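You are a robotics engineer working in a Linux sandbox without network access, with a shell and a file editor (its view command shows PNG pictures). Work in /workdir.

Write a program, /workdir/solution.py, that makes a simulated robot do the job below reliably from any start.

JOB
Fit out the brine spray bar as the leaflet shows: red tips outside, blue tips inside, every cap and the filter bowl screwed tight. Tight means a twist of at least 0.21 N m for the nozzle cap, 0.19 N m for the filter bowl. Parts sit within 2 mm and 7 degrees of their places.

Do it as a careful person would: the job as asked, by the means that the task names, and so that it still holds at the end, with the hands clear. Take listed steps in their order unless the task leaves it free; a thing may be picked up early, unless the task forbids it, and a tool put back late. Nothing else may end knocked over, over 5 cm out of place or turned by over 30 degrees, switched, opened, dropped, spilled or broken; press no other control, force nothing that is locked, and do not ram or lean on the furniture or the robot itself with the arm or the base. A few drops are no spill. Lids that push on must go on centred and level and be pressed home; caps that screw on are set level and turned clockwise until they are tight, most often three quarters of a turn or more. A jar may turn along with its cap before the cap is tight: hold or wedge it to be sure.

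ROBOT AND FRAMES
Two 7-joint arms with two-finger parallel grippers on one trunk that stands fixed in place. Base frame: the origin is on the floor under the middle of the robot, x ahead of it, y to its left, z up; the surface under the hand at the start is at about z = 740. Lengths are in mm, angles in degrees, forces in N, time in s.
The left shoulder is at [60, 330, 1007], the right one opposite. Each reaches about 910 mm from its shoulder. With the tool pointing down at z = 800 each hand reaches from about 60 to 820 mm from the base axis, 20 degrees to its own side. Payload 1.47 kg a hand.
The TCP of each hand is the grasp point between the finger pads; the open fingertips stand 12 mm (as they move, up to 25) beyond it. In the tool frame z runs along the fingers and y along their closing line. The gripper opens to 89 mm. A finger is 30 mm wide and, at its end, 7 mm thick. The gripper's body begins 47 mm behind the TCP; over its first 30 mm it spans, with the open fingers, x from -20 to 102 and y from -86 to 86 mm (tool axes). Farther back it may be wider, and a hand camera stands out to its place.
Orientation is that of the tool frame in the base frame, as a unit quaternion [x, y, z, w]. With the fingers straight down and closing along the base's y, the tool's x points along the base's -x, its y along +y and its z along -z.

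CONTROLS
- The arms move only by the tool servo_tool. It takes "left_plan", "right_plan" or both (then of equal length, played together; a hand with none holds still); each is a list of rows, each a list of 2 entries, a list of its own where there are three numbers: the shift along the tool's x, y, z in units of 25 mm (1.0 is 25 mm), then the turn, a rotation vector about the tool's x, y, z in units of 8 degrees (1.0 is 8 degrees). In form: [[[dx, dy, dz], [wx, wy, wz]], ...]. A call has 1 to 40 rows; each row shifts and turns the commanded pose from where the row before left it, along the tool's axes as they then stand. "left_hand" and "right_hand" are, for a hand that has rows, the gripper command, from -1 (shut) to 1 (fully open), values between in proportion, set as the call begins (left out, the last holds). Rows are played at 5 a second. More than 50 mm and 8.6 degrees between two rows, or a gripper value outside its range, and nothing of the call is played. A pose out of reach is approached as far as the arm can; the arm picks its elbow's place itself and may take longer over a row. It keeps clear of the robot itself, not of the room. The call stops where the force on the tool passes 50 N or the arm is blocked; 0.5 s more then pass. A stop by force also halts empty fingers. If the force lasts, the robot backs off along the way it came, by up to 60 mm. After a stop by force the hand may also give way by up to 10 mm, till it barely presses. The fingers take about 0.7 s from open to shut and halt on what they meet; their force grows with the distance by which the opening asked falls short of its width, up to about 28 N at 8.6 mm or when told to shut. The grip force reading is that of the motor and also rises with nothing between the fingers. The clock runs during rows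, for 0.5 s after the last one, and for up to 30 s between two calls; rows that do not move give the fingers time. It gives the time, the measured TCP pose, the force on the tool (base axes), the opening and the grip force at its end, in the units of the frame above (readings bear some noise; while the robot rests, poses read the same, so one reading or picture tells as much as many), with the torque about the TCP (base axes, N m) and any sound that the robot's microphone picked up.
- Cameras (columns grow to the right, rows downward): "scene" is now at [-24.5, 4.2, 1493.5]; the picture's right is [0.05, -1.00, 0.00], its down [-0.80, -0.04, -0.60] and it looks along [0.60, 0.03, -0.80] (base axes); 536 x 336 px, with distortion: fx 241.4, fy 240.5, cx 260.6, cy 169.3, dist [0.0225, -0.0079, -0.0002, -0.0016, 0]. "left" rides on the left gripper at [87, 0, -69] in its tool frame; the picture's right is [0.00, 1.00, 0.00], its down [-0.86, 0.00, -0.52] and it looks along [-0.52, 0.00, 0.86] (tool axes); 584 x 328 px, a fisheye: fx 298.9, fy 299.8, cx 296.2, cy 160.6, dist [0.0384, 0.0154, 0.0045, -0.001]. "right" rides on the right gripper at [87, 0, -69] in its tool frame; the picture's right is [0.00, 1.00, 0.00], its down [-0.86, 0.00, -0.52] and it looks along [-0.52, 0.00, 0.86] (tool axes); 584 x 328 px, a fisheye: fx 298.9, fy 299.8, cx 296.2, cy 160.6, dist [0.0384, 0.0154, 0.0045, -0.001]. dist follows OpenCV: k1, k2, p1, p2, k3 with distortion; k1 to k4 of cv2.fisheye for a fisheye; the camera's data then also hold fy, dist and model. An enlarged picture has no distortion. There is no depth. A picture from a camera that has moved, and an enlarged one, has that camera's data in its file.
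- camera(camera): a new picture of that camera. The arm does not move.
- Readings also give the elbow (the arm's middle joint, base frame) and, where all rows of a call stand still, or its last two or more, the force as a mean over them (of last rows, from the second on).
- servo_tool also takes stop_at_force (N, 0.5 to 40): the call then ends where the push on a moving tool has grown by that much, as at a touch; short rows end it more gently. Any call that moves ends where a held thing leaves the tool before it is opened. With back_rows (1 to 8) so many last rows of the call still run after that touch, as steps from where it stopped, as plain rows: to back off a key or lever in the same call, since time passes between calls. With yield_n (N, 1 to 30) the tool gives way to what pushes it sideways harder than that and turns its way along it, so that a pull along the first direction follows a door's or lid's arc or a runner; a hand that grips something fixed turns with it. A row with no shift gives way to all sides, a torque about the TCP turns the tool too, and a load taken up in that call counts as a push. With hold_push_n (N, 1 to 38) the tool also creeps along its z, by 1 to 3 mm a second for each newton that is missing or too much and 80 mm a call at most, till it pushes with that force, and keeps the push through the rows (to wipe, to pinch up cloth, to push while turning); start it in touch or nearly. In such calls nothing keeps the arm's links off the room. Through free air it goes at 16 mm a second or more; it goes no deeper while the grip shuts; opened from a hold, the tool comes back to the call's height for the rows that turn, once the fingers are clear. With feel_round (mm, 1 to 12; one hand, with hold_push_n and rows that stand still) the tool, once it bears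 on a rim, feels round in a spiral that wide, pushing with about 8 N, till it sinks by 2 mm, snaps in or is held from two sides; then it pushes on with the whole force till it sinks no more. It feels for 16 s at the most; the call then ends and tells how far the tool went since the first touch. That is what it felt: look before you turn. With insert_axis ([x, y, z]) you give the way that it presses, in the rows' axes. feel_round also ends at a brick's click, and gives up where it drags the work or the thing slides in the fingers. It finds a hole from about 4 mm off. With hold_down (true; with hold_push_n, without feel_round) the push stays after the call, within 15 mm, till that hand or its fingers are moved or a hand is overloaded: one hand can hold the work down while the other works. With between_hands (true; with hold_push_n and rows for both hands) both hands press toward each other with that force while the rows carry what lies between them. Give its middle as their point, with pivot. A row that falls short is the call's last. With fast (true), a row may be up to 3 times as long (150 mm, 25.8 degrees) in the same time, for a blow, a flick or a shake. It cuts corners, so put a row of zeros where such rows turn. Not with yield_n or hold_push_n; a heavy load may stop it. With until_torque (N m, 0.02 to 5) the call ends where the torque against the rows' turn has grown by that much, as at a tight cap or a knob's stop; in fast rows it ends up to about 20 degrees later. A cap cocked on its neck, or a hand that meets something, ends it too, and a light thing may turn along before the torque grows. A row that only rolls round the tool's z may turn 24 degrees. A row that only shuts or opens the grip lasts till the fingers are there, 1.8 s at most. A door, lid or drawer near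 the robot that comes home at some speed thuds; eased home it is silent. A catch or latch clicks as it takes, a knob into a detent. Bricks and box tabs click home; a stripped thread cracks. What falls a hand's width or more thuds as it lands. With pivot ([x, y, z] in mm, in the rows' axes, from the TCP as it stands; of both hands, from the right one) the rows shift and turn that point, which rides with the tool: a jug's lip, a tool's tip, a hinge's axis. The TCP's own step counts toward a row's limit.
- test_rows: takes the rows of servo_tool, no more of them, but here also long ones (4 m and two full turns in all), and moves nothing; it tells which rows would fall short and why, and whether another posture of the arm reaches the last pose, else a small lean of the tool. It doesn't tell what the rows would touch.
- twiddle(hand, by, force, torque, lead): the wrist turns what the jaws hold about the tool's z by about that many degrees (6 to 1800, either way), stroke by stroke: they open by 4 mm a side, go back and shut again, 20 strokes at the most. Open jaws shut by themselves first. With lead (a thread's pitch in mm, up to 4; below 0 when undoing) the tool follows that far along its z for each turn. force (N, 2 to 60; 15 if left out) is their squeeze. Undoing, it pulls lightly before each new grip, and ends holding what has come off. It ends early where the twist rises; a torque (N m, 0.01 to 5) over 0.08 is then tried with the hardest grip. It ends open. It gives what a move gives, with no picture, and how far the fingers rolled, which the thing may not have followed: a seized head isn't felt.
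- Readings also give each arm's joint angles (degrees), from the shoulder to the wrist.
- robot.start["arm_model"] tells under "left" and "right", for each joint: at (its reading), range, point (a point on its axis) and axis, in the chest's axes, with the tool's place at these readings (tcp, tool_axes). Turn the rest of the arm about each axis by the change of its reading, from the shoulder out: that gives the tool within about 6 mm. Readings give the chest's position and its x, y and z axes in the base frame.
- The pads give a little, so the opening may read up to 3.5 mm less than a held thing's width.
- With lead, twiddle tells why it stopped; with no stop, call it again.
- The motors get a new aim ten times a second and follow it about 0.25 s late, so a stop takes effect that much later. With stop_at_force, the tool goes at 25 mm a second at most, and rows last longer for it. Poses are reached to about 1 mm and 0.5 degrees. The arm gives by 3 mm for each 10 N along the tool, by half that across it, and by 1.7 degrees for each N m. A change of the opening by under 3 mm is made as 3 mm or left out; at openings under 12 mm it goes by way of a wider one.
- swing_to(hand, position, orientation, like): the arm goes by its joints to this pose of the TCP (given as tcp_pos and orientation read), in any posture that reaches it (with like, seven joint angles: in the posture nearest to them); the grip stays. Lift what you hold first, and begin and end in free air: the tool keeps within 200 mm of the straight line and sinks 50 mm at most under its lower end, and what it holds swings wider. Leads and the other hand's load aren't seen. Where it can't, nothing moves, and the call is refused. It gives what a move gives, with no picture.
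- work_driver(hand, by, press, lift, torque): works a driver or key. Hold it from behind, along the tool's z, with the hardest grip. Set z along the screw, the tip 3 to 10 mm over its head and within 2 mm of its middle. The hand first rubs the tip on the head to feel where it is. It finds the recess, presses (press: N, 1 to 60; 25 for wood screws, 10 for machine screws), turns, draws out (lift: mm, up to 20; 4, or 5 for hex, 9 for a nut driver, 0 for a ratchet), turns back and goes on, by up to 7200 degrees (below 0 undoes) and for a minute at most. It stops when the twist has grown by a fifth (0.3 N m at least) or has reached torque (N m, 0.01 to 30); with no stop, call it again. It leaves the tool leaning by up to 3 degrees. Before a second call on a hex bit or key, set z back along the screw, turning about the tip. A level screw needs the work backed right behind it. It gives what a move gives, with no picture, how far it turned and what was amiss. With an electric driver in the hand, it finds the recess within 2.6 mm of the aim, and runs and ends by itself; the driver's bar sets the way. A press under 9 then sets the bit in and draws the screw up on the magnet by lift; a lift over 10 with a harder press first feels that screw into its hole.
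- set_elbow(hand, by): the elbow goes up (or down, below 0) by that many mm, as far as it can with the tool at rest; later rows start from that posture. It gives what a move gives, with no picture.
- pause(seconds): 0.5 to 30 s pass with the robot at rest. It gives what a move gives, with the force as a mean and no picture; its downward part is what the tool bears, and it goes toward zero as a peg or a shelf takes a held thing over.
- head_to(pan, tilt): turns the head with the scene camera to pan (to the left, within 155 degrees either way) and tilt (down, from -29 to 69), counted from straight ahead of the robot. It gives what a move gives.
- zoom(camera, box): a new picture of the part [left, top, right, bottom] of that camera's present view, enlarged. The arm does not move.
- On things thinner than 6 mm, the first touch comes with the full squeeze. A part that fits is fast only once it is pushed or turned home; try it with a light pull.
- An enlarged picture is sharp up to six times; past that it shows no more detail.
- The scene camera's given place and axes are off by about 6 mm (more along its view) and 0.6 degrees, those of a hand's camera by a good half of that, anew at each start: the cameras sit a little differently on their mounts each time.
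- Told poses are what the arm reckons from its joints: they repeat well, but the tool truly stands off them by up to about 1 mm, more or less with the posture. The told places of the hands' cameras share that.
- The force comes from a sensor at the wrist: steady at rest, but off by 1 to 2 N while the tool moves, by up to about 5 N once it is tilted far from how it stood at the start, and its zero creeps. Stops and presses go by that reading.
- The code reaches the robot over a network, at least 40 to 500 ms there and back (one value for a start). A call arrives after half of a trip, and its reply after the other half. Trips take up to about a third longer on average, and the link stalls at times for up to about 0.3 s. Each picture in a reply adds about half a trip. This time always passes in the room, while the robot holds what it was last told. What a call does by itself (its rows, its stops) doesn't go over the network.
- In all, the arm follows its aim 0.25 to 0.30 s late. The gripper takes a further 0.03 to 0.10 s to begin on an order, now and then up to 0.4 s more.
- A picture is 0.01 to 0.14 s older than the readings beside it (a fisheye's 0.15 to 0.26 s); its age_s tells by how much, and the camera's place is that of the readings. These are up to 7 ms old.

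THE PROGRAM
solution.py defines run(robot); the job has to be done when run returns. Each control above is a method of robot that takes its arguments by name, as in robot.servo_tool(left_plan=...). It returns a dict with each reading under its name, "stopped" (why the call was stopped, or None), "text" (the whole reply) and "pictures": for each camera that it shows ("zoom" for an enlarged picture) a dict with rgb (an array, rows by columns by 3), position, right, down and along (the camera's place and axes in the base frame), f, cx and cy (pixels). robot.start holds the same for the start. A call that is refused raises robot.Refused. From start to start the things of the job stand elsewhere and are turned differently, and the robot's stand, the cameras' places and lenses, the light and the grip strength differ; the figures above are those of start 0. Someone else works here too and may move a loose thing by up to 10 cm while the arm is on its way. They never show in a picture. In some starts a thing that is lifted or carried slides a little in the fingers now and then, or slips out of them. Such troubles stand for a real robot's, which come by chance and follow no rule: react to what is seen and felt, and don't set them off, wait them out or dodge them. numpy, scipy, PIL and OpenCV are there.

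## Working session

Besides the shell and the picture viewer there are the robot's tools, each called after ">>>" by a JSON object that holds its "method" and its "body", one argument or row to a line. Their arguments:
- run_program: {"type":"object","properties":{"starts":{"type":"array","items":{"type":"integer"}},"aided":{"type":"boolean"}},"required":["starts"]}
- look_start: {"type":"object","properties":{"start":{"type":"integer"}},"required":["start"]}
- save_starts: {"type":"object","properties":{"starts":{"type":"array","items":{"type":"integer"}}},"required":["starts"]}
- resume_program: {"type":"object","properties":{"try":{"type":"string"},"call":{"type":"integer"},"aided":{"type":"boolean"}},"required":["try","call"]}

Start 0 reads:
time_s: 0.0
left_tcp_pos: [427.3, 177.5, 1010.5]
left_orientation: [0.001, 1.0, 0.0, 0.0]
left_force: [0.0, 0.0, 0.0]
left_torque: [0.0, 0.0, 0.0]
left_width: 88.9
left_grip_force: 0.1
left_joint angles: [38.9, -15.8, -14.7, 125.5, -4.2, 70.0, -153.8]
left_elbow: [44.3, 360.1, 1303.1]
right_tcp_pos: [498.9, -282.6, 1013.2]
right_orientation: [-0.001, 1.0, -0.001, 0.0]
right_force: [0.0, 0.0, 0.0]
right_torque: [0.0, 0.0, 0.0]
right_width: 88.9
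right_grip_force: 0.1
right_joint angles: [74.0, -15.6, -61.4, 116.4, -14.5, 71.9, -162.0]
right_elbow: [89.2, -395.0, 1295.9]
chest position: [0.1, -0.0, 1006.9]
chest axes: [[1.0, -0.0004, 0.0], [0.0004, 1.0, 0.0], [0.0, 0.0, 1.0]]
head pan, tilt: [3.1, 53.1]
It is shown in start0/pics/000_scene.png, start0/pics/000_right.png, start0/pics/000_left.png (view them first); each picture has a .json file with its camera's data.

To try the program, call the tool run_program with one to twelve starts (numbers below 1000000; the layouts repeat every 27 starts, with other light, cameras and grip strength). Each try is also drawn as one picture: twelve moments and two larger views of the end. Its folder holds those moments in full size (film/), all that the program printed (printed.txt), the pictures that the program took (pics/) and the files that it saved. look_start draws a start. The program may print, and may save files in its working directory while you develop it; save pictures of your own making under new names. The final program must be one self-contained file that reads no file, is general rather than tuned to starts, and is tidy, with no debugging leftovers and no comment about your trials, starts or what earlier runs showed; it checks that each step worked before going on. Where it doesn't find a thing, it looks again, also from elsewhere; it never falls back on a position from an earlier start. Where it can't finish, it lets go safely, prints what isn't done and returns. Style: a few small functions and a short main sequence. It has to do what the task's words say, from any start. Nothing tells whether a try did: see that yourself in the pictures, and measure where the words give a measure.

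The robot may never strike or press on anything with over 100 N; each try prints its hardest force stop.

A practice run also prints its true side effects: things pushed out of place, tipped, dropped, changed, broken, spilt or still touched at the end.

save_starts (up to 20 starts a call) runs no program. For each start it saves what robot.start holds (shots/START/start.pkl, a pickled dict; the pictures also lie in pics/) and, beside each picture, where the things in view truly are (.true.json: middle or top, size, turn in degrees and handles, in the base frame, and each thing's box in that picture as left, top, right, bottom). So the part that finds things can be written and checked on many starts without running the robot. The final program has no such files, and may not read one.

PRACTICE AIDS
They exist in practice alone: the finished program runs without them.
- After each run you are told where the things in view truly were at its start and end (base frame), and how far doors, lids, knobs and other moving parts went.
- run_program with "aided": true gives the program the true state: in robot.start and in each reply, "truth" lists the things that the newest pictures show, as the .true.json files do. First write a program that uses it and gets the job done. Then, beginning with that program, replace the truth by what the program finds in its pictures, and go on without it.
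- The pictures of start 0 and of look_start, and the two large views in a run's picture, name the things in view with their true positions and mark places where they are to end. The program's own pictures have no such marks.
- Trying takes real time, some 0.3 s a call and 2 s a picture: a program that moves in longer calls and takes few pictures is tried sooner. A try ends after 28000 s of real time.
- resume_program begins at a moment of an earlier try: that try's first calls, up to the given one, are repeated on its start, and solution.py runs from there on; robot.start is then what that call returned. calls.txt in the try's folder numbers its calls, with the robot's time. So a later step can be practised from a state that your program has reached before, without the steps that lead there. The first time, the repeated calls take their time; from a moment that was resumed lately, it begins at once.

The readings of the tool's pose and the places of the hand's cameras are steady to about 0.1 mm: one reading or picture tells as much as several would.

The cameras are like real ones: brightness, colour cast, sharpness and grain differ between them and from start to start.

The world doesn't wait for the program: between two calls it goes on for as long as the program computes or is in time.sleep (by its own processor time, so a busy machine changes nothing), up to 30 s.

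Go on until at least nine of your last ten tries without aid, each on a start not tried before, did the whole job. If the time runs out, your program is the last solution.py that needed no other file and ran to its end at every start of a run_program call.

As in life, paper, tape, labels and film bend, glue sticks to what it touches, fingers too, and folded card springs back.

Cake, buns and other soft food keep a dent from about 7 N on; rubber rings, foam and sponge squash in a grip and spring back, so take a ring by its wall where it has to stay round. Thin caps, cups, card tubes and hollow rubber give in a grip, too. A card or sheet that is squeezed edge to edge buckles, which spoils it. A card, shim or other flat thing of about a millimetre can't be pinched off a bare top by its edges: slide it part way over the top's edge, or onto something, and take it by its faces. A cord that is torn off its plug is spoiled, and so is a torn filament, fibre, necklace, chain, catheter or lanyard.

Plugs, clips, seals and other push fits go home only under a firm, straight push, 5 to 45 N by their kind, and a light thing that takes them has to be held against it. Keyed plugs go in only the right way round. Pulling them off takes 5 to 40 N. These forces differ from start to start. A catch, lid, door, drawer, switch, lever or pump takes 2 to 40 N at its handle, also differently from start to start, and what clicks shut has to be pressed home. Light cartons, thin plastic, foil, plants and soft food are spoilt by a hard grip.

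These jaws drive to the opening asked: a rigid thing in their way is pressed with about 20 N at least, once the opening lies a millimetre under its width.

```bash
cd /workdir; ls -laR . | head -50; cat start0/pics/*.json
```

```text
.:
total 16
drwxr-xr-x  4 agent agent 4096 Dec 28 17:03 .
drwxr-xr-x 22 root  root  4096 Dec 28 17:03 ..
drwxr-xr-x  2 agent agent 4096 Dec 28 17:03 pics
drwxr-xr-x  3 agent agent 4096 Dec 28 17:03 start0

./pics:
total 8
drwxr-xr-x 2 agent agent 4096 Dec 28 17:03 .
drwxr-xr-x 4 agent agent 4096 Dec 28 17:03 ..

./start0:
total 12
drwxr-xr-x 3 agent agent 4096 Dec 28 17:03 .
drwxr-xr-x 4 agent agent 4096 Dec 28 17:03 ..
drwxr-xr-x 2 agent agent 4096 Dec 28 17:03 pics

./start0/pics:
total 800
drwxr-xr-x 2 agent agent   4096 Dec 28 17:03 .
drwxr-xr-x 3 agent agent   4096 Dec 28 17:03 ..
-rw-r--r-- 1 agent agent    269 Jan  1  1970 000_left.json
-rw-r--r-- 1 agent agent 288725 Jan  1  1970 000_left.png
-rw-r--r-- 1 agent agent    271 Jan  1  1970 000_right.json
-rw-r--r-- 1 agent agent 248406 Jan  1  1970 000_right.png
-rw-r--r-- 1 agent agent    273 Jan  1  1970 000_scene.json
-rw-r--r-- 1 agent agent 253992 Jan  1  1970 000_scene.png
{"position": [339.8, 177.7, 1080.3], "right": [-0.0006, 1.0, -0.0007], "down": [0.8564, 0.0009, 0.5164], "along": [0.5164, -0.0003, -0.8564], "f": 298.9, "cx": 296.2, "cy": 160.6, "fy": 299.8, "dist": [0.0384, 0.0154, 0.0045, -0.001], "model": "fisheye", "age_s": 0.23}{"position": [410.9, -282.2, 1082.6], "right": [-0.0023, 1.0, -0.0026], "down": [0.8562, 0.0032, 0.5165], "along": [0.5165, -0.0011, -0.8562], "f": 298.9, "cx": 296.2, "cy": 160.6, "fy": 299.8, "dist": [0.0384, 0.0154, 0.0045, -0.001], "model": "fisheye", "age_s": 0.177}{"position": [-24.5, 4.2, 1493.5], "right": [0.0542, -0.9985, 0.0], "down": [-0.798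, -0.0433, -0.6011], "along": [0.6002, 0.0325, -0.7992], "f": 241.4, "cx": 260.6, "cy": 169.3, "fy": 240.5, "dist": [0.0225, -0.0079, -0.0002, -0.0016, 0], "model": "radial", "age_s": 0.046}
```

View /workdir/start0/pics/000_scene.png

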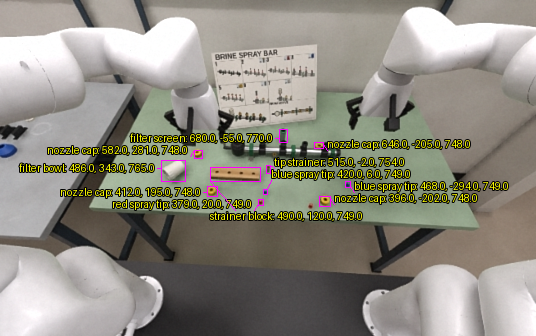

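View /workdir/start0/pics/000_right.png

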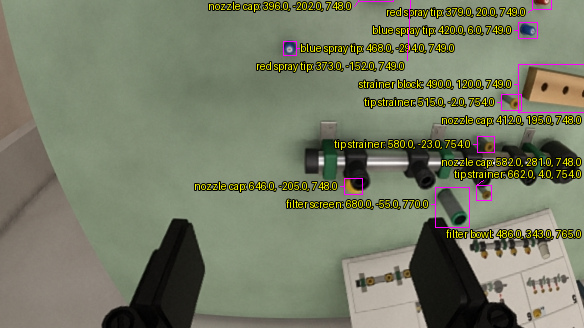

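View /workdir/start0/pics/000_left.png

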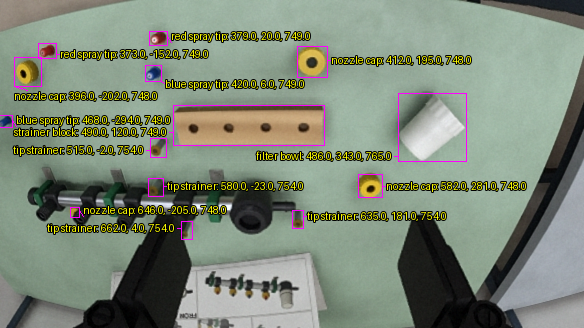

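>>> {"method": "save_starts", "body": {
  "starts": [0,1,2,3,4,5,6,7,8,9,10,11,12,13,14,15,16,17,18,19]
}}

```text
shots/0: start.pkl, pics/000_scene.true.json, pics/000_right.true.json, pics/000_left.true.json
shots/1: start.pkl, pics/000_scene.true.json, pics/000_right.true.json, pics/000_left.true.json
shots/2: start.pkl, pics/000_scene.true.json, pics/000_right.true.json, pics/000_left.true.json
shots/3: start.pkl, pics/000_scene.true.json, pics/000_right.true.json, pics/000_left.true.json
shots/4: start.pkl, pics/000_scene.true.json, pics/000_right.true.json, pics/000_left.true.json
shots/5: start.pkl, pics/000_scene.true.json, pics/000_right.true.json, pics/000_left.true.json
shots/6: start.pkl, pics/000_scene.true.json, pics/000_right.true.json, pics/000_left.true.json
shots/7: start.pkl, pics/000_scene.true.json, pics/000_right.true.json, pics/000_left.true.json
shots/8: start.pkl, pics/000_scene.true.json, pics/000_right.true.json, pics/000_left.true.json
shots/9: start.pkl, pics/000_scene.true.json, pics/000_right.true.json, pics/000_left.true.json
shots/10: start.pkl, pics/000_scene.true.json, pics/000_right.true.json, pics/000_left.true.json
shots/11: start.pkl, pics/000_scene.true.json, pics/000_right.true.json, pics/000_left.true.json
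shots/12: start.pkl, pics/000_scene.true.json, pics/000_right.true.json, pics/000_left.true.json
shots/13: start.pkl, pics/000_scene.true.json, pics/000_right.true.json, pics/000_left.true.json
shots/14: start.pkl, pics/000_scene.true.json, pics/000_right.true.json, pics/000_left.true.json
shots/15: start.pkl, pics/000_scene.true.json, pics/000_right.true.json, pics/000_left.true.json
shots/16: start.pkl, pics/000_scene.true.json, pics/000_right.true.json, pics/000_left.true.json
shots/17: start.pkl, pics/000_scene.true.json, pics/000_right.true.json, pics/000_left.true.json
shots/18: start.pkl, pics/000_scene.true.json, pics/000_right.true.json, pics/000_left.true.json
shots/19: start.pkl, pics/000_scene.true.json, pics/000_right.true.json, pics/000_left.true.json
```

```bash
cd /workdir; nproc; free -g; python3 -c "import cv2, scipy, numpy, PIL; print(cv2.__version__, scipy.__version__, numpy.__version__, PIL.__version__)"; python3 --version; pip list 2>/dev/null | head -50
```

```text
2
               total        used        free      shared  buff/cache   available
Mem:               3           0           3           0           0           3
Swap:              0           0           0
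4.12.0 1.16.1 2.3.5 12.3.0
Python 3.13.15
```

```bash
cd /workdir; ls -R shots/0; cat shots/0/pics/000_scene.true.json; echo; cat shots/0/pics/000_left.true.json; echo; python3 -c "
import pickle
d=pickle.load(open('shots/0/start.pkl','rb'))
for k,v in d.items():
    if k=='pictures':
        for c,p in v.items(): print(c,{a:(b.shape if a=='rgb' else b) for a,b in p.items()})
    else: print(k,':',v)
"
```

```text
shots/0:
pics
start.pkl

shots/0/pics:
000_left.json
000_left.png
000_left.true.json
000_right.json
000_right.png
000_right.true.json
000_scene.json
000_scene.png
000_scene.true.json
{"time_s": 0.0, "things": [{"name": "tip strainer", "centre": [635.0, 181.0, 754.0], "size": [15.0, 15.0, 28.0], "yaw": 34.0, "tilt": 0, "foot_top_z": [740.0, 768.0]}, {"name": "red spray tip", "centre": [379.0, 20.0, 749.0], "size": [15.0, 15.0, 18.0], "yaw": 159.0, "tilt": 0, "foot_top_z": [740.0, 758.0], "box": [258, 199, 263, 205]}, {"name": "tip strainer", "centre": [662.0, 4.0, 754.0], "size": [15.0, 15.0, 28.0], "yaw": -173.0, "tilt": 0, "foot_top_z": [740.0, 768.0]}, {"name": "blue spray tip", "centre": [468.0, -294.0, 749.0], "size": [15.0, 15.0, 18.0], "yaw": -24.0, "tilt": 0, "foot_top_z": [740.0, 758.0], "box": [345, 181, 350, 187]}, {"name": "tip strainer", "centre": [580.0, -23.0, 754.0], "size": [15.0, 15.0, 28.0], "yaw": -102.0, "tilt": 3, "foot_top_z": [740.0, 769.0]}, {"name": "blue spray tip", "centre": [420.0, 6.0, 749.0], "size": [15.0, 15.0, 18.0], "yaw": -18.0, "tilt": 0, "foot_top_z": [740.0, 758.0], "box": [263, 189, 267, 194]}, {"name": "tip strainer", "centre": [515.0, -2.0, 754.0], "size": [15.0, 15.0, 28.0], "yaw": -176.0, "tilt": 0, "foot_top_z": [740.0, 768.0], "box": [266, 165, 270, 173]}, {"name": "red spray tip", "centre": [373.0, -152.0, 749.0],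 "size": [15.0, 15.0, 18.0], "yaw": 180.0, "tilt": 0, "foot_top_z": [740.0, 758.0]}, {"name": "filter screen", "centre": [680.0, -55.0, 770.0], "size": [25.0, 25.0, 60.0], "yaw": 82.0, "tilt": 0, "foot_top_z": [740.0, 800.0], "box": [279, 129, 287, 142]}, {"name": "nozzle cap", "centre": [412.0, 195.0, 748.0], "size": [32.0, 32.0, 16.0], "yaw": -174.0, "tilt": 0, "foot_top_z": [740.0, 756.0], "box": [207, 186, 217, 196]}, {"name": "nozzle cap", "centre": [582.0, 281.0, 748.0], "size": [32.0, 32.0, 16.0], "yaw": -59.0, "tilt": 0, "foot_top_z": [740.0, 756.0], "box": [194, 150, 202, 158]}, {"name": "nozzle cap", "centre": [646.0, -205.0, 748.0], "size": [32.0, 32.0, 16.0], "yaw": 155.0, "tilt": 0, "foot_top_z": [740.0, 756.0], "box": [314, 142, 323, 148]}, {"name": "nozzle cap", "centre": [396.0, -202.0, 748.0], "size": [32.0, 32.0, 16.0], "yaw": 135.0, "tilt": 0, "foot_top_z": [740.0, 756.0], "box": [319, 196, 330, 206]}, {"name": "filter bowl", "centre": [486.0, 343.0, 765.0], "size": [54.0, 54.0, 68.0], "yaw": -37.0, "tilt": 94, "foot_top_z": [736.0, 795.0], "box": [161, 160, 185, 181]}, {"name": "strainer block", "centre": [490.0, 120.0, 749.0], "size": [180.0, 44.0, 18.0], "yaw": -90.0, "tilt": 0, "foot_top_z": [740.0, 758.0], "box": [210, 167, 260, 181]}]}
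{"time_s": 0.0, "things": [{"name": "tip strainer", "centre": [635.0, 181.0, 754.0], "size": [15.0, 15.0, 28.0], "yaw": 34.0, "tilt": 0, "foot_top_z": [740.0, 768.0], "box": [292, 210, 303, 228]}, {"name": "red spray tip", "centre": [379.0, 20.0, 749.0], "size": [15.0, 15.0, 18.0], "yaw": 159.0, "tilt": 0, "foot_top_z": [740.0, 758.0], "box": [149, 31, 167, 45]}, {"name": "tip strainer", "centre": [662.0, 4.0, 754.0], "size": [15.0, 15.0, 28.0], "yaw": -173.0, "tilt": 0, "foot_top_z": [740.0, 768.0], "box": [181, 221, 192, 239]}, {"name": "blue spray tip", "centre": [468.0, -294.0, 749.0], "size": [15.0, 15.0, 18.0], "yaw": -24.0, "tilt": 0, "foot_top_z": [740.0, 758.0], "box": [-1, 115, 12, 127]}, {"name": "tip strainer", "centre": [580.0, -23.0, 754.0], "size": [15.0, 15.0, 28.0], "yaw": -102.0, "tilt": 3, "foot_top_z": [740.0, 769.0], "box": [148, 178, 163, 196]}, {"name": "blue spray tip", "centre": [420.0, 6.0, 749.0], "size": [15.0, 15.0, 18.0], "yaw": -18.0, "tilt": 0, "foot_top_z": [740.0, 758.0], "box": [145, 65, 161, 81]}, {"name": "tip strainer", "centre": [515.0, -2.0, 754.0], "size": [15.0, 15.0, 28.0], "yaw": -176.0, "tilt": 0, "foot_top_z": [740.0, 768.0], "box": [150, 138, 166, 157]}, {"name": "red spray tip", "centre": [373.0, -152.0, 749.0], "size": [15.0, 15.0, 18.0], "yaw": 180.0, "tilt": 0, "foot_top_z": [740.0, 758.0], "box": [38, 43, 56, 58]}, {"name": "filter screen", "centre": [680.0, -55.0, 770.0], "size": [25.0, 25.0, 60.0], "yaw": 82.0, "tilt": 0, "foot_top_z": [740.0, 800.0]}, {"name": "nozzle cap", "centre": [412.0, 195.0, 748.0], "size": [32.0, 32.0, 16.0], "yaw": -174.0, "tilt": 0, "foot_top_z": [740.0, 756.0], "box": [297, 46, 327, 77]}, {"name": "nozzle cap", "centre": [582.0, 281.0, 748.0], "size": [32.0, 32.0, 16.0], "yaw": -59.0, "tilt":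 0, "foot_top_z": [740.0, 756.0], "box": [358, 174, 382, 197]}, {"name": "nozzle cap", "centre": [646.0, -205.0, 748.0], "size": [32.0, 32.0, 16.0], "yaw": 155.0, "tilt": 0, "foot_top_z": [740.0, 756.0], "box": [70, 207, 79, 217]}, {"name": "nozzle cap", "centre": [396.0, -202.0, 748.0], "size": [32.0, 32.0, 16.0], "yaw": 135.0, "tilt": 0, "foot_top_z": [740.0, 756.0], "box": [14, 57, 41, 86]}, {"name": "filter bowl", "centre": [486.0, 343.0, 765.0], "size": [54.0, 54.0, 68.0], "yaw": -37.0, "tilt": 94, "foot_top_z": [736.0, 795.0], "box": [398, 93, 466, 161]}, {"name": "strainer block", "centre": [490.0, 120.0, 749.0], "size": [180.0, 44.0, 18.0], "yaw": -90.0, "tilt": 0, "foot_top_z": [740.0, 758.0], "box": [173, 105, 324, 145]}]}
stopped : None
text : time_s: 0.0
left_tcp_pos: [427.3, 177.5, 1010.5]
left_orientation: [0.001, 1.0, 0.0, 0.0]
left_force: [0.0, 0.0, 0.0]
left_torque: [0.0, 0.0, 0.0]
left_width: 88.9
left_grip_force: 0.1
left_joint angles: [38.9, -15.8, -14.7, 125.5, -4.2, 70.0, -153.8]
left_elbow: [44.3, 360.1, 1303.1]
right_tcp_pos: [498.9, -282.6, 1013.2]
right_orientation: [-0.001, 1.0, -0.001, 0.0]
right_force: [0.0, 0.0, 0.0]
right_torque: [0.0, 0.0, 0.0]
right_width: 88.9
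right_grip_force: 0.1
right_joint angles: [74.0, -15.6, -61.4, 116.4, -14.5, 71.9, -162.0]
right_elbow: [89.2, -395.0, 1295.9]
chest position: [0.1, -0.0, 1006.9]
chest axes: [[1.0, -0.0004, 0.0], [0.0004, 1.0, 0.0], [0.0, 0.0, 1.0]]
head pan, tilt: [3.1, 53.1]
time_s : 0.0
left_tcp_pos : [427.3, 177.5, 1010.5]
left_orientation : [0.001, 1.0, 0.0, 0.0]
left_force : [0.0, 0.0, 0.0]
left_torque : [0.0, 0.0, 0.0]
left_width : 88.9
left_grip_force : 0.1
left_joint angles : [38.9, -15.8, -14.7, 125.5, -4.2, 70.0, -153.8]
left_elbow : [44.3, 360.1, 1303.1]
right_tcp_pos : [498.9, -282.6, 1013.2]
right_orientation : [-0.001, 1.0, -0.001, 0.0]
right_force : [0.0, 0.0, 0.0]
right_torque : [0.0, 0.0, 0.0]
right_width : 88.9
right_grip_force : 0.1
right_joint angles : [74.0, -15.6, -61.4, 116.4, -14.5, 71.9, -162.0]
right_elbow : [89.2, -395.0, 1295.9]
chest position : [0.1, -0.0, 1006.9]
chest axes : [[1.0, -0.0004, 0.0], [0.0004, 1.0, 0.0], [0.0, 0.0, 1.0]]
head pan, tilt : [3.1, 53.1]
scene {'position': array([ -24.5,    4.2, 1493.5]), 'right': array([ 0.0542, -0.9985,  0.    ]), 'down': array([-0.798 , -0.0433, -0.6011]), 'along': array([ 0.6002,  0.0325, -0.7992]), 'f': 241.4, 'cx': 260.6, 'cy': 169.3, 'fy': 240.5, 'dist': array([ 0.0225, -0.0079, -0.0002, -0.0016,  0.    ]), 'model': 'radial', 'age_s': 0.046, 'rgb': (336, 536, 3)}
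right {'position': array([ 410.9, -282.2, 1082.6]), 'right': array([-0.0023,  1.    , -0.0026]), 'down': array([0.8562, 0.0032, 0.5165]), 'along': array([ 0.5165, -0.0011, -0.8562]), 'f': 298.9, 'cx': 296.2, 'cy': 160.6, 'fy': 299.8, 'dist': array([ 0.0384,  0.0154,  0.0045, -0.001 ]), 'model': 'fisheye', 'age_s': 0.177, 'rgb': (328, 584, 3)}
left {'position': array([ 339.8,  177.7, 1080.3]), 'right': array([-6.e-04,  1.e+00, -7.e-04]), 'down': array([0.8564, 0.0009, 0.5164]), 'along': array([ 5.164e-01, -3.000e-04, -8.564e-01]), 'f': 298.9, 'cx': 296.2, 'cy': 160.6, 'fy': 299.8, 'dist': array([ 0.0384,  0.0154,  0.0045, -0.001 ]), 'model': 'fisheye', 'age_s': 0.23, 'rgb': (328, 584, 3)}
arm_model : {'left': {'at': [38.9, -15.83, -14.68, 125.48, -4.2, 69.96, -153.83], 'range': [[-175.0, 175.0], [-116.0, 118.0], [-175.0, 175.0], [-3.0, 181.0], [-175.0, 175.0], [-95.0, 178.0], [-175.0, 175.0]], 'point': [[60.0, 330.0, 0.0], [60.0, 330.0, 0.0], [-2.2, 380.2, 281.9], [44.2, 359.9, 295.7], [359.1, 211.2, 250.7], [359.1, 211.2, 250.7], [427.2, 177.7, 153.6]], 'axis': [[0.0, 0.0, -1.0], [0.628, 0.7783, 0.0], [0.2123, -0.1713, -0.9621], [0.4177, 0.9059, -0.0691], [-0.8426, 0.4147, 0.3435], [0.4415, 0.8973, -0.0003], [0.0008, -0.0001, 1.0]], 'slides': [False, False, False, False, False, False, False], 'tcp': [427.1, 177.7, 3.8], 'tool_axes': [[-1.0, 0.0005, 0.0008], [0.0005, 1.0, 0.0001], [-0.0008, 0.0001, -1.0]]}, 'right': {'at': [73.95, -15.63, -61.4, 116.39, -14.49, 71.86, -161.99], 'range': [[-175.0, 175.0], [-116.0, 118.0], [-175.0, 175.0], [-3.0, 181.0], [-175.0, 175.0], [-95.0, 178.0], [-175.0, 175.0]], 'point': [[60.0, -330.0, 0.0], [60.0, -330.0, 0.0], [38.2, -405.9, 282.2], [89.2, -395.3, 288.9], [426.8, -305.6, 253.2], [426.8, -305.6, 253.2], [498.9, -282.1, 156.1]], 'axis':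 [[0.0, 0.0, 1.0], [-0.961, 0.2765, 0.0], [-0.0745, -0.2589, 0.963], [-0.2263, 0.9449, 0.2366], [0.9031, 0.2945, -0.3125], [-0.3104, 0.9506, -0.0012], [-0.0008, -0.0015, -1.0]], 'slides': [False, False, False, False, False, False, False], 'tcp': [498.8, -282.3, 6.3], 'tool_axes': [[-1.0, -0.0013, 0.0008], [-0.0013, 1.0, -0.0015], [-0.0008, -0.0015, -1.0]]}}
```

```bash
cd /workdir; cat > montage.py <<'EOF'
import sys, cv2, numpy as np
def montage(files, cols, scale=1.0, out='m.png', labels=True):
    ims=[cv2.imread(f) if isinstance(f,str) else f for f in files]
    h=max(i.shape[0] for i in ims); w=max(i.shape[1] for i in ims)
    rows=(len(ims)+cols-1)//cols
    M=np.zeros((rows*h,cols*w,3),np.uint8)
    for k,i in enumerate(ims):
        i=i.copy()
        if labels and isinstance(files[k],str): cv2.putText(i,files[k][-34:],(3,12),0,0.4,(0,255,255),1)
        M[k//cols*h:k//cols*h+i.shape[0],k%cols*w:k%cols*w+i.shape[1]]=i
    M=cv2.resize(M,None,fx=scale,fy=scale,interpolation=cv2.INTER_CUBIC if scale>1 else cv2.INTER_AREA)
    cv2.imwrite(out,M)
if __name__=='__main__':
    montage(sys.argv[4:],int(sys.argv[2]),float(sys.argv[3]),sys.argv[1])
EOF
mkdir -p v; python3 montage.py v/a.png 3 1 $(for i in 0 1 2 3 4 5 6 7 8 9 10 11; do echo shots/$i/pics/000_scene.png; done)
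python3 - <<'EOF'
import json
for s in range(20):
    th={}
    for c in ['scene','left','right']:
        for t in json.load(open(f'shots/{s}/pics/000_{c}.true.json'))['things']:
            th[(t['name'],tuple(t['centre']))]=t
    print('---',s,len(th))
    for k in sorted(th):
        t=th[k]; print('  ',t['name'],t['centre'],t['size'],t['yaw'],t['tilt']) if s<4 or t['tilt']>10 or 'bowl' in t['name'] or 'block' in t['name'] else None
EOF
```

```text
--- 0 15
   blue spray tip [420.0, 6.0, 749.0] [15.0, 15.0, 18.0] -18.0 0
   blue spray tip [468.0, -294.0, 749.0] [15.0, 15.0, 18.0] -24.0 0
   filter bowl [486.0, 343.0, 765.0] [54.0, 54.0, 68.0] -37.0 94
   filter screen [680.0, -55.0, 770.0] [25.0, 25.0, 60.0] 82.0 0
   nozzle cap [396.0, -202.0, 748.0] [32.0, 32.0, 16.0] 135.0 0
   nozzle cap [412.0, 195.0, 748.0] [32.0, 32.0, 16.0] -174.0 0
   nozzle cap [582.0, 281.0, 748.0] [32.0, 32.0, 16.0] -59.0 0
   nozzle cap [646.0, -205.0, 748.0] [32.0, 32.0, 16.0] 155.0 0
   red spray tip [373.0, -152.0, 749.0] [15.0, 15.0, 18.0] 180.0 0
   red spray tip [379.0, 20.0, 749.0] [15.0, 15.0, 18.0] 159.0 0
   strainer block [490.0, 120.0, 749.0] [180.0, 44.0, 18.0] -90.0 0
   tip strainer [515.0, -2.0, 754.0] [15.0, 15.0, 28.0] -176.0 0
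   tip strainer [580.0, -23.0, 754.0] [15.0, 15.0, 28.0] -102.0 3
   tip strainer [635.0, 181.0, 754.0] [15.0, 15.0, 28.0] 34.0 0
   tip strainer [662.0, 4.0, 754.0] [15.0, 15.0, 28.0] -173.0 0
--- 1 15
   blue spray tip [538.0, -17.0, 749.0] [15.0, 15.0, 18.0] 111.0 0
   blue spray tip [646.0, -429.0, 749.0] [15.0, 15.0, 18.0] 135.0 0
   filter bowl [623.0, 307.0, 765.0] [54.0, 54.0, 68.0] -47.0 94
   filter screen [634.0, 15.0, 770.0] [25.0, 25.0, 60.0] 131.0 0
   nozzle cap [399.0, -59.0, 748.0] [32.0, 32.0, 16.0] 27.0 0
   nozzle cap [426.0, 221.0, 748.0] [32.0, 32.0, 16.0] 66.0 0
   nozzle cap [499.0, -97.0, 748.0] [32.0, 32.0, 16.0] -101.0 0
   nozzle cap [567.0, 212.0, 748.0] [32.0, 32.0, 16.0] 7.0 0
   red spray tip [539.0, 58.0, 749.0] [15.0, 15.0, 18.0] 109.0 0
   red spray tip [569.0, -284.0, 749.0] [15.0, 15.0, 18.0] 118.0 0
   strainer block [490.0, 170.0, 749.0] [180.0, 44.0, 18.0] -90.0 0
   tip strainer [421.0, 57.0, 754.0] [15.0, 15.0, 28.0] 48.0 0
   tip strainer [540.0, 299.0, 754.0] [15.0, 15.0, 28.0] 165.0 0
   tip strainer [642.0, -107.0, 754.0] [15.0, 15.0, 28.0] -122.0 0
   tip strainer [747.0, 346.0, 754.0] [15.0, 15.0, 28.0] -146.0 0
--- 2 15
   blue spray tip [614.0, 161.0, 749.0] [15.0, 15.0, 18.0] -151.0 0
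   blue spray tip [638.0, -315.0, 749.0] [15.0, 15.0, 18.0] 115.0 0
   filter bowl [596.0, 354.0, 765.0] [54.0, 54.0, 68.0] 49.0 94
   filter screen [606.0, -44.0, 770.0] [25.0, 25.0, 60.0] 101.0 0
   nozzle cap [505.0, 292.0, 748.0] [32.0, 32.0, 16.0] 131.0 0
   nozzle cap [594.0, -156.0, 748.0] [32.0, 32.0, 16.0] 111.0 0
   nozzle cap [650.0, -378.0, 748.0] [32.0, 32.0, 16.0] -74.0 0
   nozzle cap [761.0, 232.0, 748.0] [32.0, 32.0, 16.0] -7.0 0
   red spray tip [485.0, -257.0, 749.0] [15.0, 15.0, 18.0] -125.0 0
   red spray tip [598.0, -393.0, 749.0] [15.0, 15.0, 18.0] 166.0 0
   strainer block [540.0, 120.0, 749.0] [180.0, 44.0, 18.0] -90.0 0
   tip strainer [440.0, -142.0, 754.0] [15.0, 15.0, 28.0] -127.0 0
   tip strainer [460.0, 189.0, 754.0] [15.0, 15.0, 28.0] -37.0 0
   tip strainer [542.0, -122.0, 754.0] [15.0, 15.0, 28.0] -123.0 0
   tip strainer [700.0, -151.0, 754.0] [15.0, 15.0, 28.0] 112.0 0
--- 3 15
   blue spray tip [662.0, 49.0, 749.0] [15.0, 15.0, 18.0] 174.0 0
   blue spray tip [683.0, -363.0, 749.0] [15.0, 15.0, 18.0] -176.0 0
   filter bowl [464.0, -171.0, 765.0] [54.0, 54.0, 68.0] 102.0 94
   filter screen [562.0, 92.0, 770.0] [25.0, 25.0, 60.0] 93.0 0
   nozzle cap [424.0, -269.0, 748.0] [32.0, 32.0, 16.0] 77.0 0
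   nozzle cap [515.0, -277.0, 748.0] [32.0, 32.0, 16.0] 13.0 0
   nozzle cap [553.0, 145.0, 748.0] [32.0, 32.0, 16.0] -69.0 0
   nozzle cap [599.0, 220.0, 748.0] [32.0, 32.0, 16.0] 11.0 0
   red spray tip [490.0, -392.0, 749.0] [15.0, 15.0, 18.0] -159.0 0
   red spray tip [681.0, -266.0, 749.0] [15.0, 15.0, 18.0] 89.0 0
   strainer block [490.0, 70.0, 749.0] [180.0, 44.0, 18.0] -90.0 0
   tip strainer [366.0, 73.0, 754.0] [15.0, 15.0, 28.0] -142.0 0
   tip strainer [531.0, -112.0, 754.0] [15.0, 15.0, 28.0] -100.0 0
   tip strainer [585.0, 266.0, 754.0] [15.0, 15.0, 28.0] 27.0 0
   tip strainer [673.0, 88.0, 754.0] [15.0, 15.0, 28.0] -43.0 0
--- 4 16
   filter bowl [235.0, -105.0, 765.0] [54.0, 54.0, 68.0] 108.0 94
   strainer block [340.0, 20.0, 749.0] [180.0, 44.0, 18.0] -90.0 0
--- 5 15
   filter bowl [693.0, 168.0, 765.0] [54.0, 54.0, 68.0] 127.0 94
   strainer block [540.0, 120.0, 749.0] [180.0, 44.0, 18.0] -90.0 0
--- 6 14
   filter bowl [505.0, 180.0, 765.0] [54.0, 54.0, 68.0] 12.0 94
   strainer block [590.0, 120.0, 749.0] [180.0, 44.0, 18.0] -90.0 0
--- 7 15
   filter bowl [475.0, -200.0, 765.0] [54.0, 54.0, 68.0] 99.0 94
   strainer block [490.0, 70.0, 749.0] [180.0, 44.0, 18.0] -90.0 0
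--- 8 15
   filter bowl [528.0, -144.0, 765.0] [54.0, 54.0, 68.0] 162.0 94
   strainer block [590.0, 120.0, 749.0] [180.0, 44.0, 18.0] -90.0 0
--- 9 15
   filter bowl [571.0, -142.0, 765.0] [54.0, 54.0, 68.0] 28.0 94
   strainer block [540.0, 120.0, 749.0] [180.0, 44.0, 18.0] -90.0 0
--- 10 16
   filter bowl [320.0, 62.0, 765.0] [54.0, 54.0, 68.0] -3.0 94
   strainer block [340.0, 220.0, 749.0] [180.0, 44.0, 18.0] -90.0 0
--- 11 16
   filter bowl [384.0, 343.0, 765.0] [54.0, 54.0, 68.0] -72.0 94
   strainer block [440.0, 170.0, 749.0] [180.0, 44.0, 18.0] -90.0 0
--- 12 13
   filter bowl [382.0, -416.0, 765.0] [54.0, 54.0, 68.0] 120.0 94
--- 13 15
   filter bowl [327.0, 159.0, 765.0] [54.0, 54.0, 68.0] 79.0 94
   strainer block [440.0, 220.0, 749.0] [180.0, 44.0, 18.0] -90.0 0
--- 14 14
   filter bowl [513.0, -157.0, 765.0] [54.0, 54.0, 68.0] 165.0 94
   strainer block [540.0, 70.0, 749.0] [180.0, 44.0, 18.0] -90.0 0
--- 15 16
   filter bowl [674.0, 159.0, 765.0] [54.0, 54.0, 68.0] -17.0 94
   strainer block [490.0, 120.0, 749.0] [180.0, 44.0, 18.0] -90.0 0
--- 16 15
   filter bowl [671.0, 290.0, 765.0] [54.0, 54.0, 68.0] 70.0 94
   strainer block [590.0, 220.0, 749.0] [180.0, 44.0, 18.0] -90.0 0
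--- 17 16
   filter bowl [312.0, -32.0, 765.0] [54.0, 54.0, 68.0] -22.0 94
   strainer block [440.0, 70.0, 749.0] [180.0, 44.0, 18.0] -90.0 0
--- 18 16
   filter bowl [375.0, 5.0, 765.0] [54.0, 54.0, 68.0] 82.0 94
   strainer block [490.0, 70.0, 749.0] [180.0, 44.0, 18.0] -90.0 0
--- 19 16
   filter bowl [294.0, -13.0, 765.0] [54.0, 54.0, 68.0] -59.0 94
   strainer block [390.0, 170.0, 749.0] [180.0, 44.0, 18.0] -90.0 0
```

View /workdir/v/a.png

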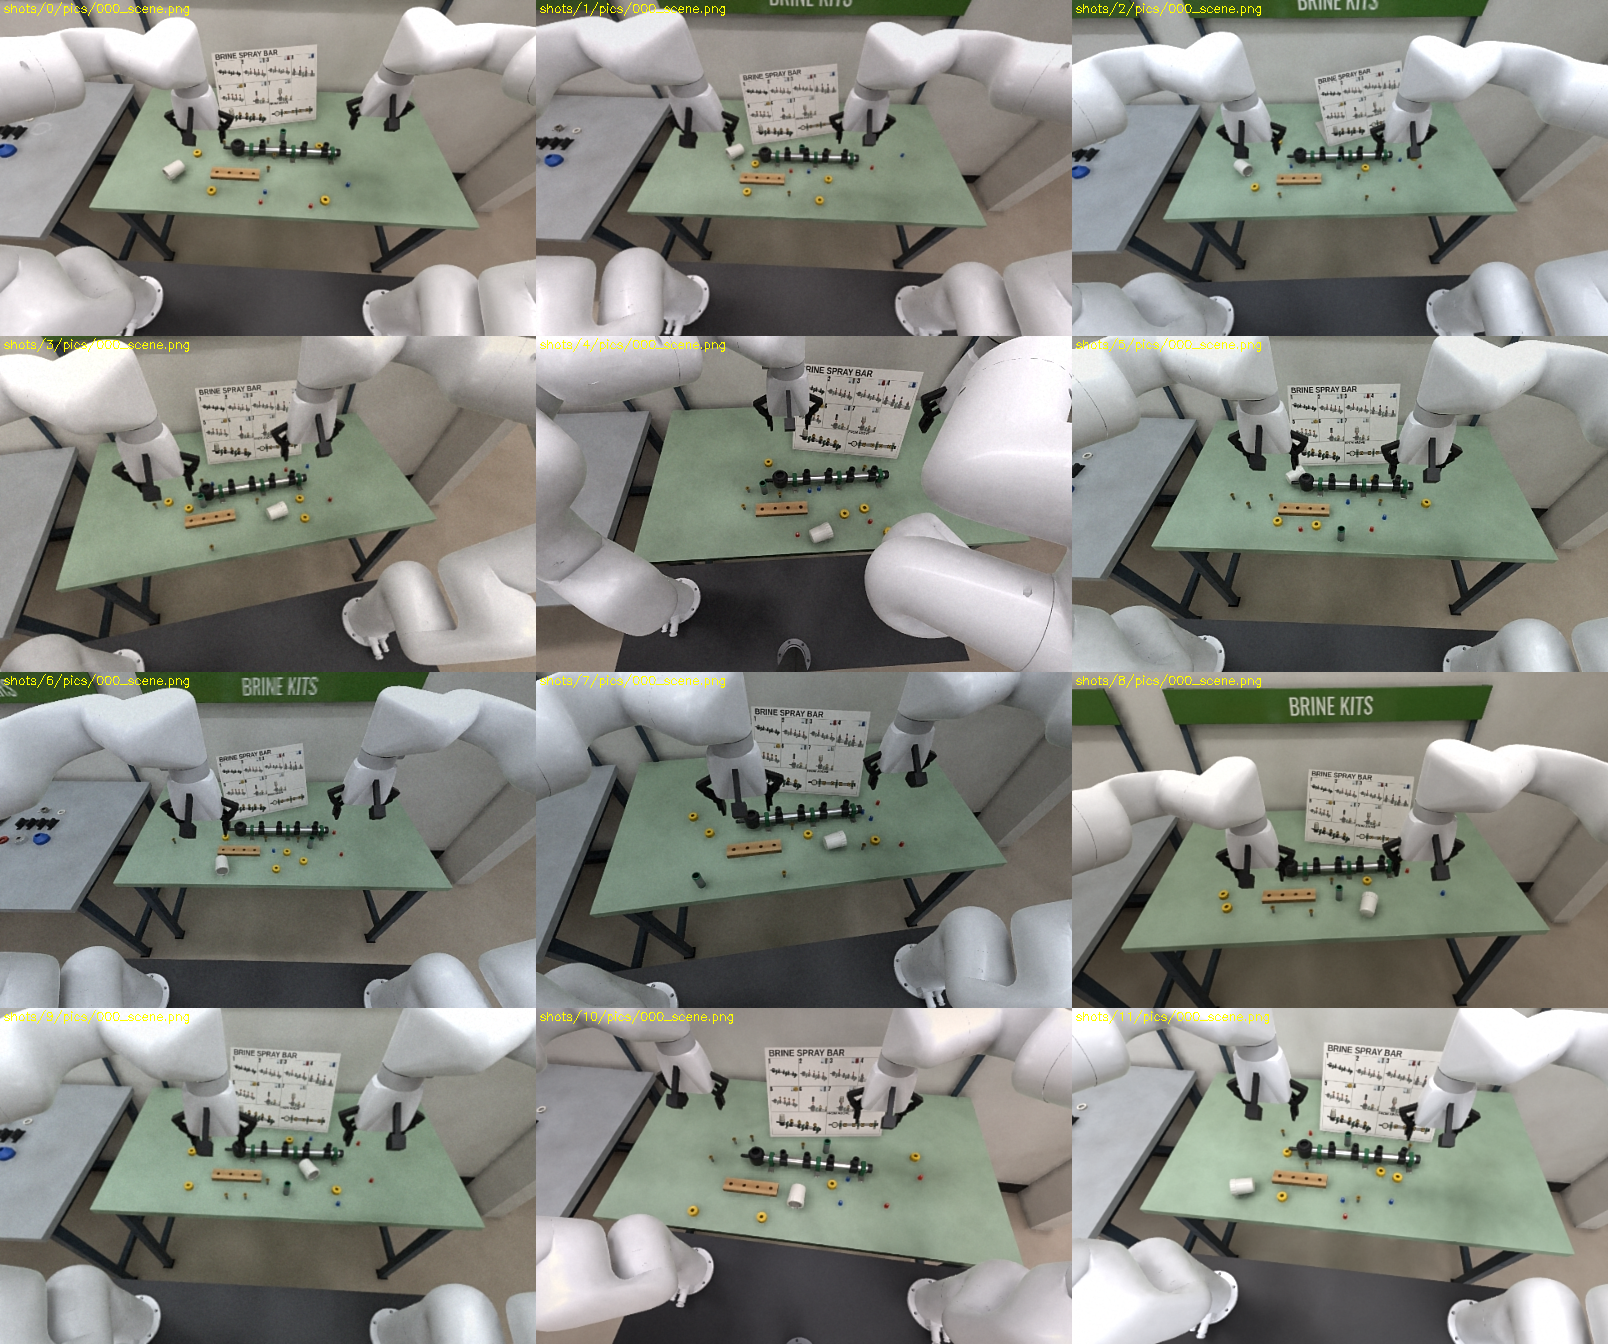

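```bash
cd /workdir; cat > solution.py <<'EOF'
import numpy as np
def run(robot):
    print([m for m in dir(robot) if not m.startswith('_')])
    r=robot.zoom(camera='scene', box=[225,25,385,140]); print(r['text']); print({k:v for k,v in r['pictures']['zoom'].items() if k!='rgb'}, r['pictures']['zoom']['rgb'].shape)
    r=robot.zoom(camera='scene', box=[225,35,315,90])
    r=robot.zoom(camera='scene', box=[280,35,370,90])
    r=robot.zoom(camera='scene', box=[225,75,315,130])
    r=robot.zoom(camera='scene', box=[280,75,370,130])
    r=robot.zoom(camera='scene', box=[195,125,285,180])
    r=robot.zoom(camera='scene', box=[260,125,350,180])
    r=robot.zoom(camera='scene', box=[200,160,300,220])
EOF
```

```text
(no output)
```

>>> {"method": "run_program", "body": {
  "starts": [10],
  "aided": true
}}

```text
start 10: the program ran to its end; ended at 2 s after 8 calls; force stops 0; side effects: none; picture: runs/002_start10/film.png
truly, at the start (base frame, mm): tip strainer middle [432.0, 383.0, 754.0], turned 149.0 degrees; red spray tip middle [329.0, -226.0, 749.0], turned 4.0 degrees; tip strainer middle [529.0, 67.0, 754.0], turned -33.0 degrees; blue spray tip middle [413.0, -101.0, 749.0], turned 13.0 degrees; tip strainer middle [541.0, 261.0, 754.0], turned -149.0 degrees; blue spray tip middle [320.0, -80.0, 749.0], turned 48.0 degrees; tip strainer middle [521.0, 322.0, 754.0], turned -92.0 degrees; red spray tip middle [450.0, -345.0, 749.0], turned -37.0 degrees; filter screen middle [526.0, -18.0, 770.0], turned -65.0 degrees; nozzle cap middle [239.0, 163.0, 748.0], turned -50.0 degrees; nozzle cap middle [233.0, 383.0, 748.0], turned 156.0 degrees; nozzle cap middle [384.0, -48.0, 748.0], turned 0.0 degrees; nozzle cap middle [533.0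, -334.0, 748.0], turned 24.0 degrees; filter bowl middle [320.0, 62.0, 765.0], turned -3.0 degrees; strainer block middle [340.0, 220.0, 749.0], turned -90.0 degrees; leaflet middle [688.0, 1.0, 873.0], turned -83.0 degrees
truly, at the end (base frame, mm): tip strainer middle [432.0, 383.0, 754.0], turned 149.0 degrees; red spray tip middle [329.0, -226.0, 749.0], turned 4.0 degrees; tip strainer middle [529.0, 67.0, 754.0], turned -33.0 degrees; blue spray tip middle [413.0, -101.0, 749.0], turned 13.0 degrees; tip strainer middle [541.0, 261.0, 754.0], turned -149.0 degrees; blue spray tip middle [320.0, -80.0, 749.0], turned 48.0 degrees; tip strainer middle [521.0, 322.0, 754.0], turned -92.0 degrees; red spray tip middle [450.0, -345.0, 749.0], turned -37.0 degrees; filter screen middle [526.0, -18.0, 770.0], turned -65.0 degrees; nozzle cap middle [239.0, 163.0, 748.0], turned -50.0 degrees; nozzle cap middle [233.0, 383.0, 748.0], turned 156.0 degrees; nozzle cap middle [384.0, -48.0, 748.0], turned 0.0 degrees; nozzle cap middle [533.0, -334.0, 748.0], turned 24.0 degrees; filter bowl middle [320.0, 62.0, 765.0], turned -3.0 degrees; strainer block middle [340.0, 220.0, 749.0], turned -90.0 degrees; leaflet middle [688.0, 1.0, 873.0], turned -83.0 degrees
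['Refused', 'start']
2.90 times; it has an f, cx and cy of its own
{'position': array([ -32.7,    9.8, 1484.9]), 'right': array([ 0.1398, -0.9902,  0.    ]), 'down': array([-0.8546, -0.1207, -0.5051]), 'along': array([ 0.5002,  0.0706, -0.863 ]), 'f': 721.0, 'cx': 139.7, 'cy': 416.4, 'age_s': 0.021} (332, 536, 3)
```

```bash
cd /workdir; ls -R runs/002_start10; cat runs/002_start10/calls.txt; python3 montage.py v/a.png 2 1.5 runs/002_start10/pics/00[1-4]*zoom.png;  python3 montage.py v/b.png 2 1.5 runs/002_start10/pics/00[5-8]*zoom.png
```

```text
runs/002_start10:
calls.txt
film
film.png
pics
printed.txt
solution.py

runs/002_start10/film:
00_0s.png
01_0s.png
02_0s.png
03_0s.png
04_0s.png
05_0s.png
06_2s.png
07_2s.png
08_2s.png
09_2s.png
10_2s.png
11_2s.png

runs/002_start10/pics:
000_left.json
000_left.png
000_right.json
000_right.png
000_scene.json
000_scene.png
001_zoom.json
001_zoom.png
002_zoom.json
002_zoom.png
003_zoom.json
003_zoom.png
004_zoom.json
004_zoom.png
005_zoom.json
005_zoom.png
006_zoom.json
006_zoom.png
007_zoom.json
007_zoom.png
008_zoom.json
008_zoom.png
1 0.1 s zoom
2 0.4 s zoom
3 0.7 s zoom
4 1.0 s zoom
5 1.3 s zoom
6 1.7 s zoom
7 2.0 s zoom
8 2.3 s zoom
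```

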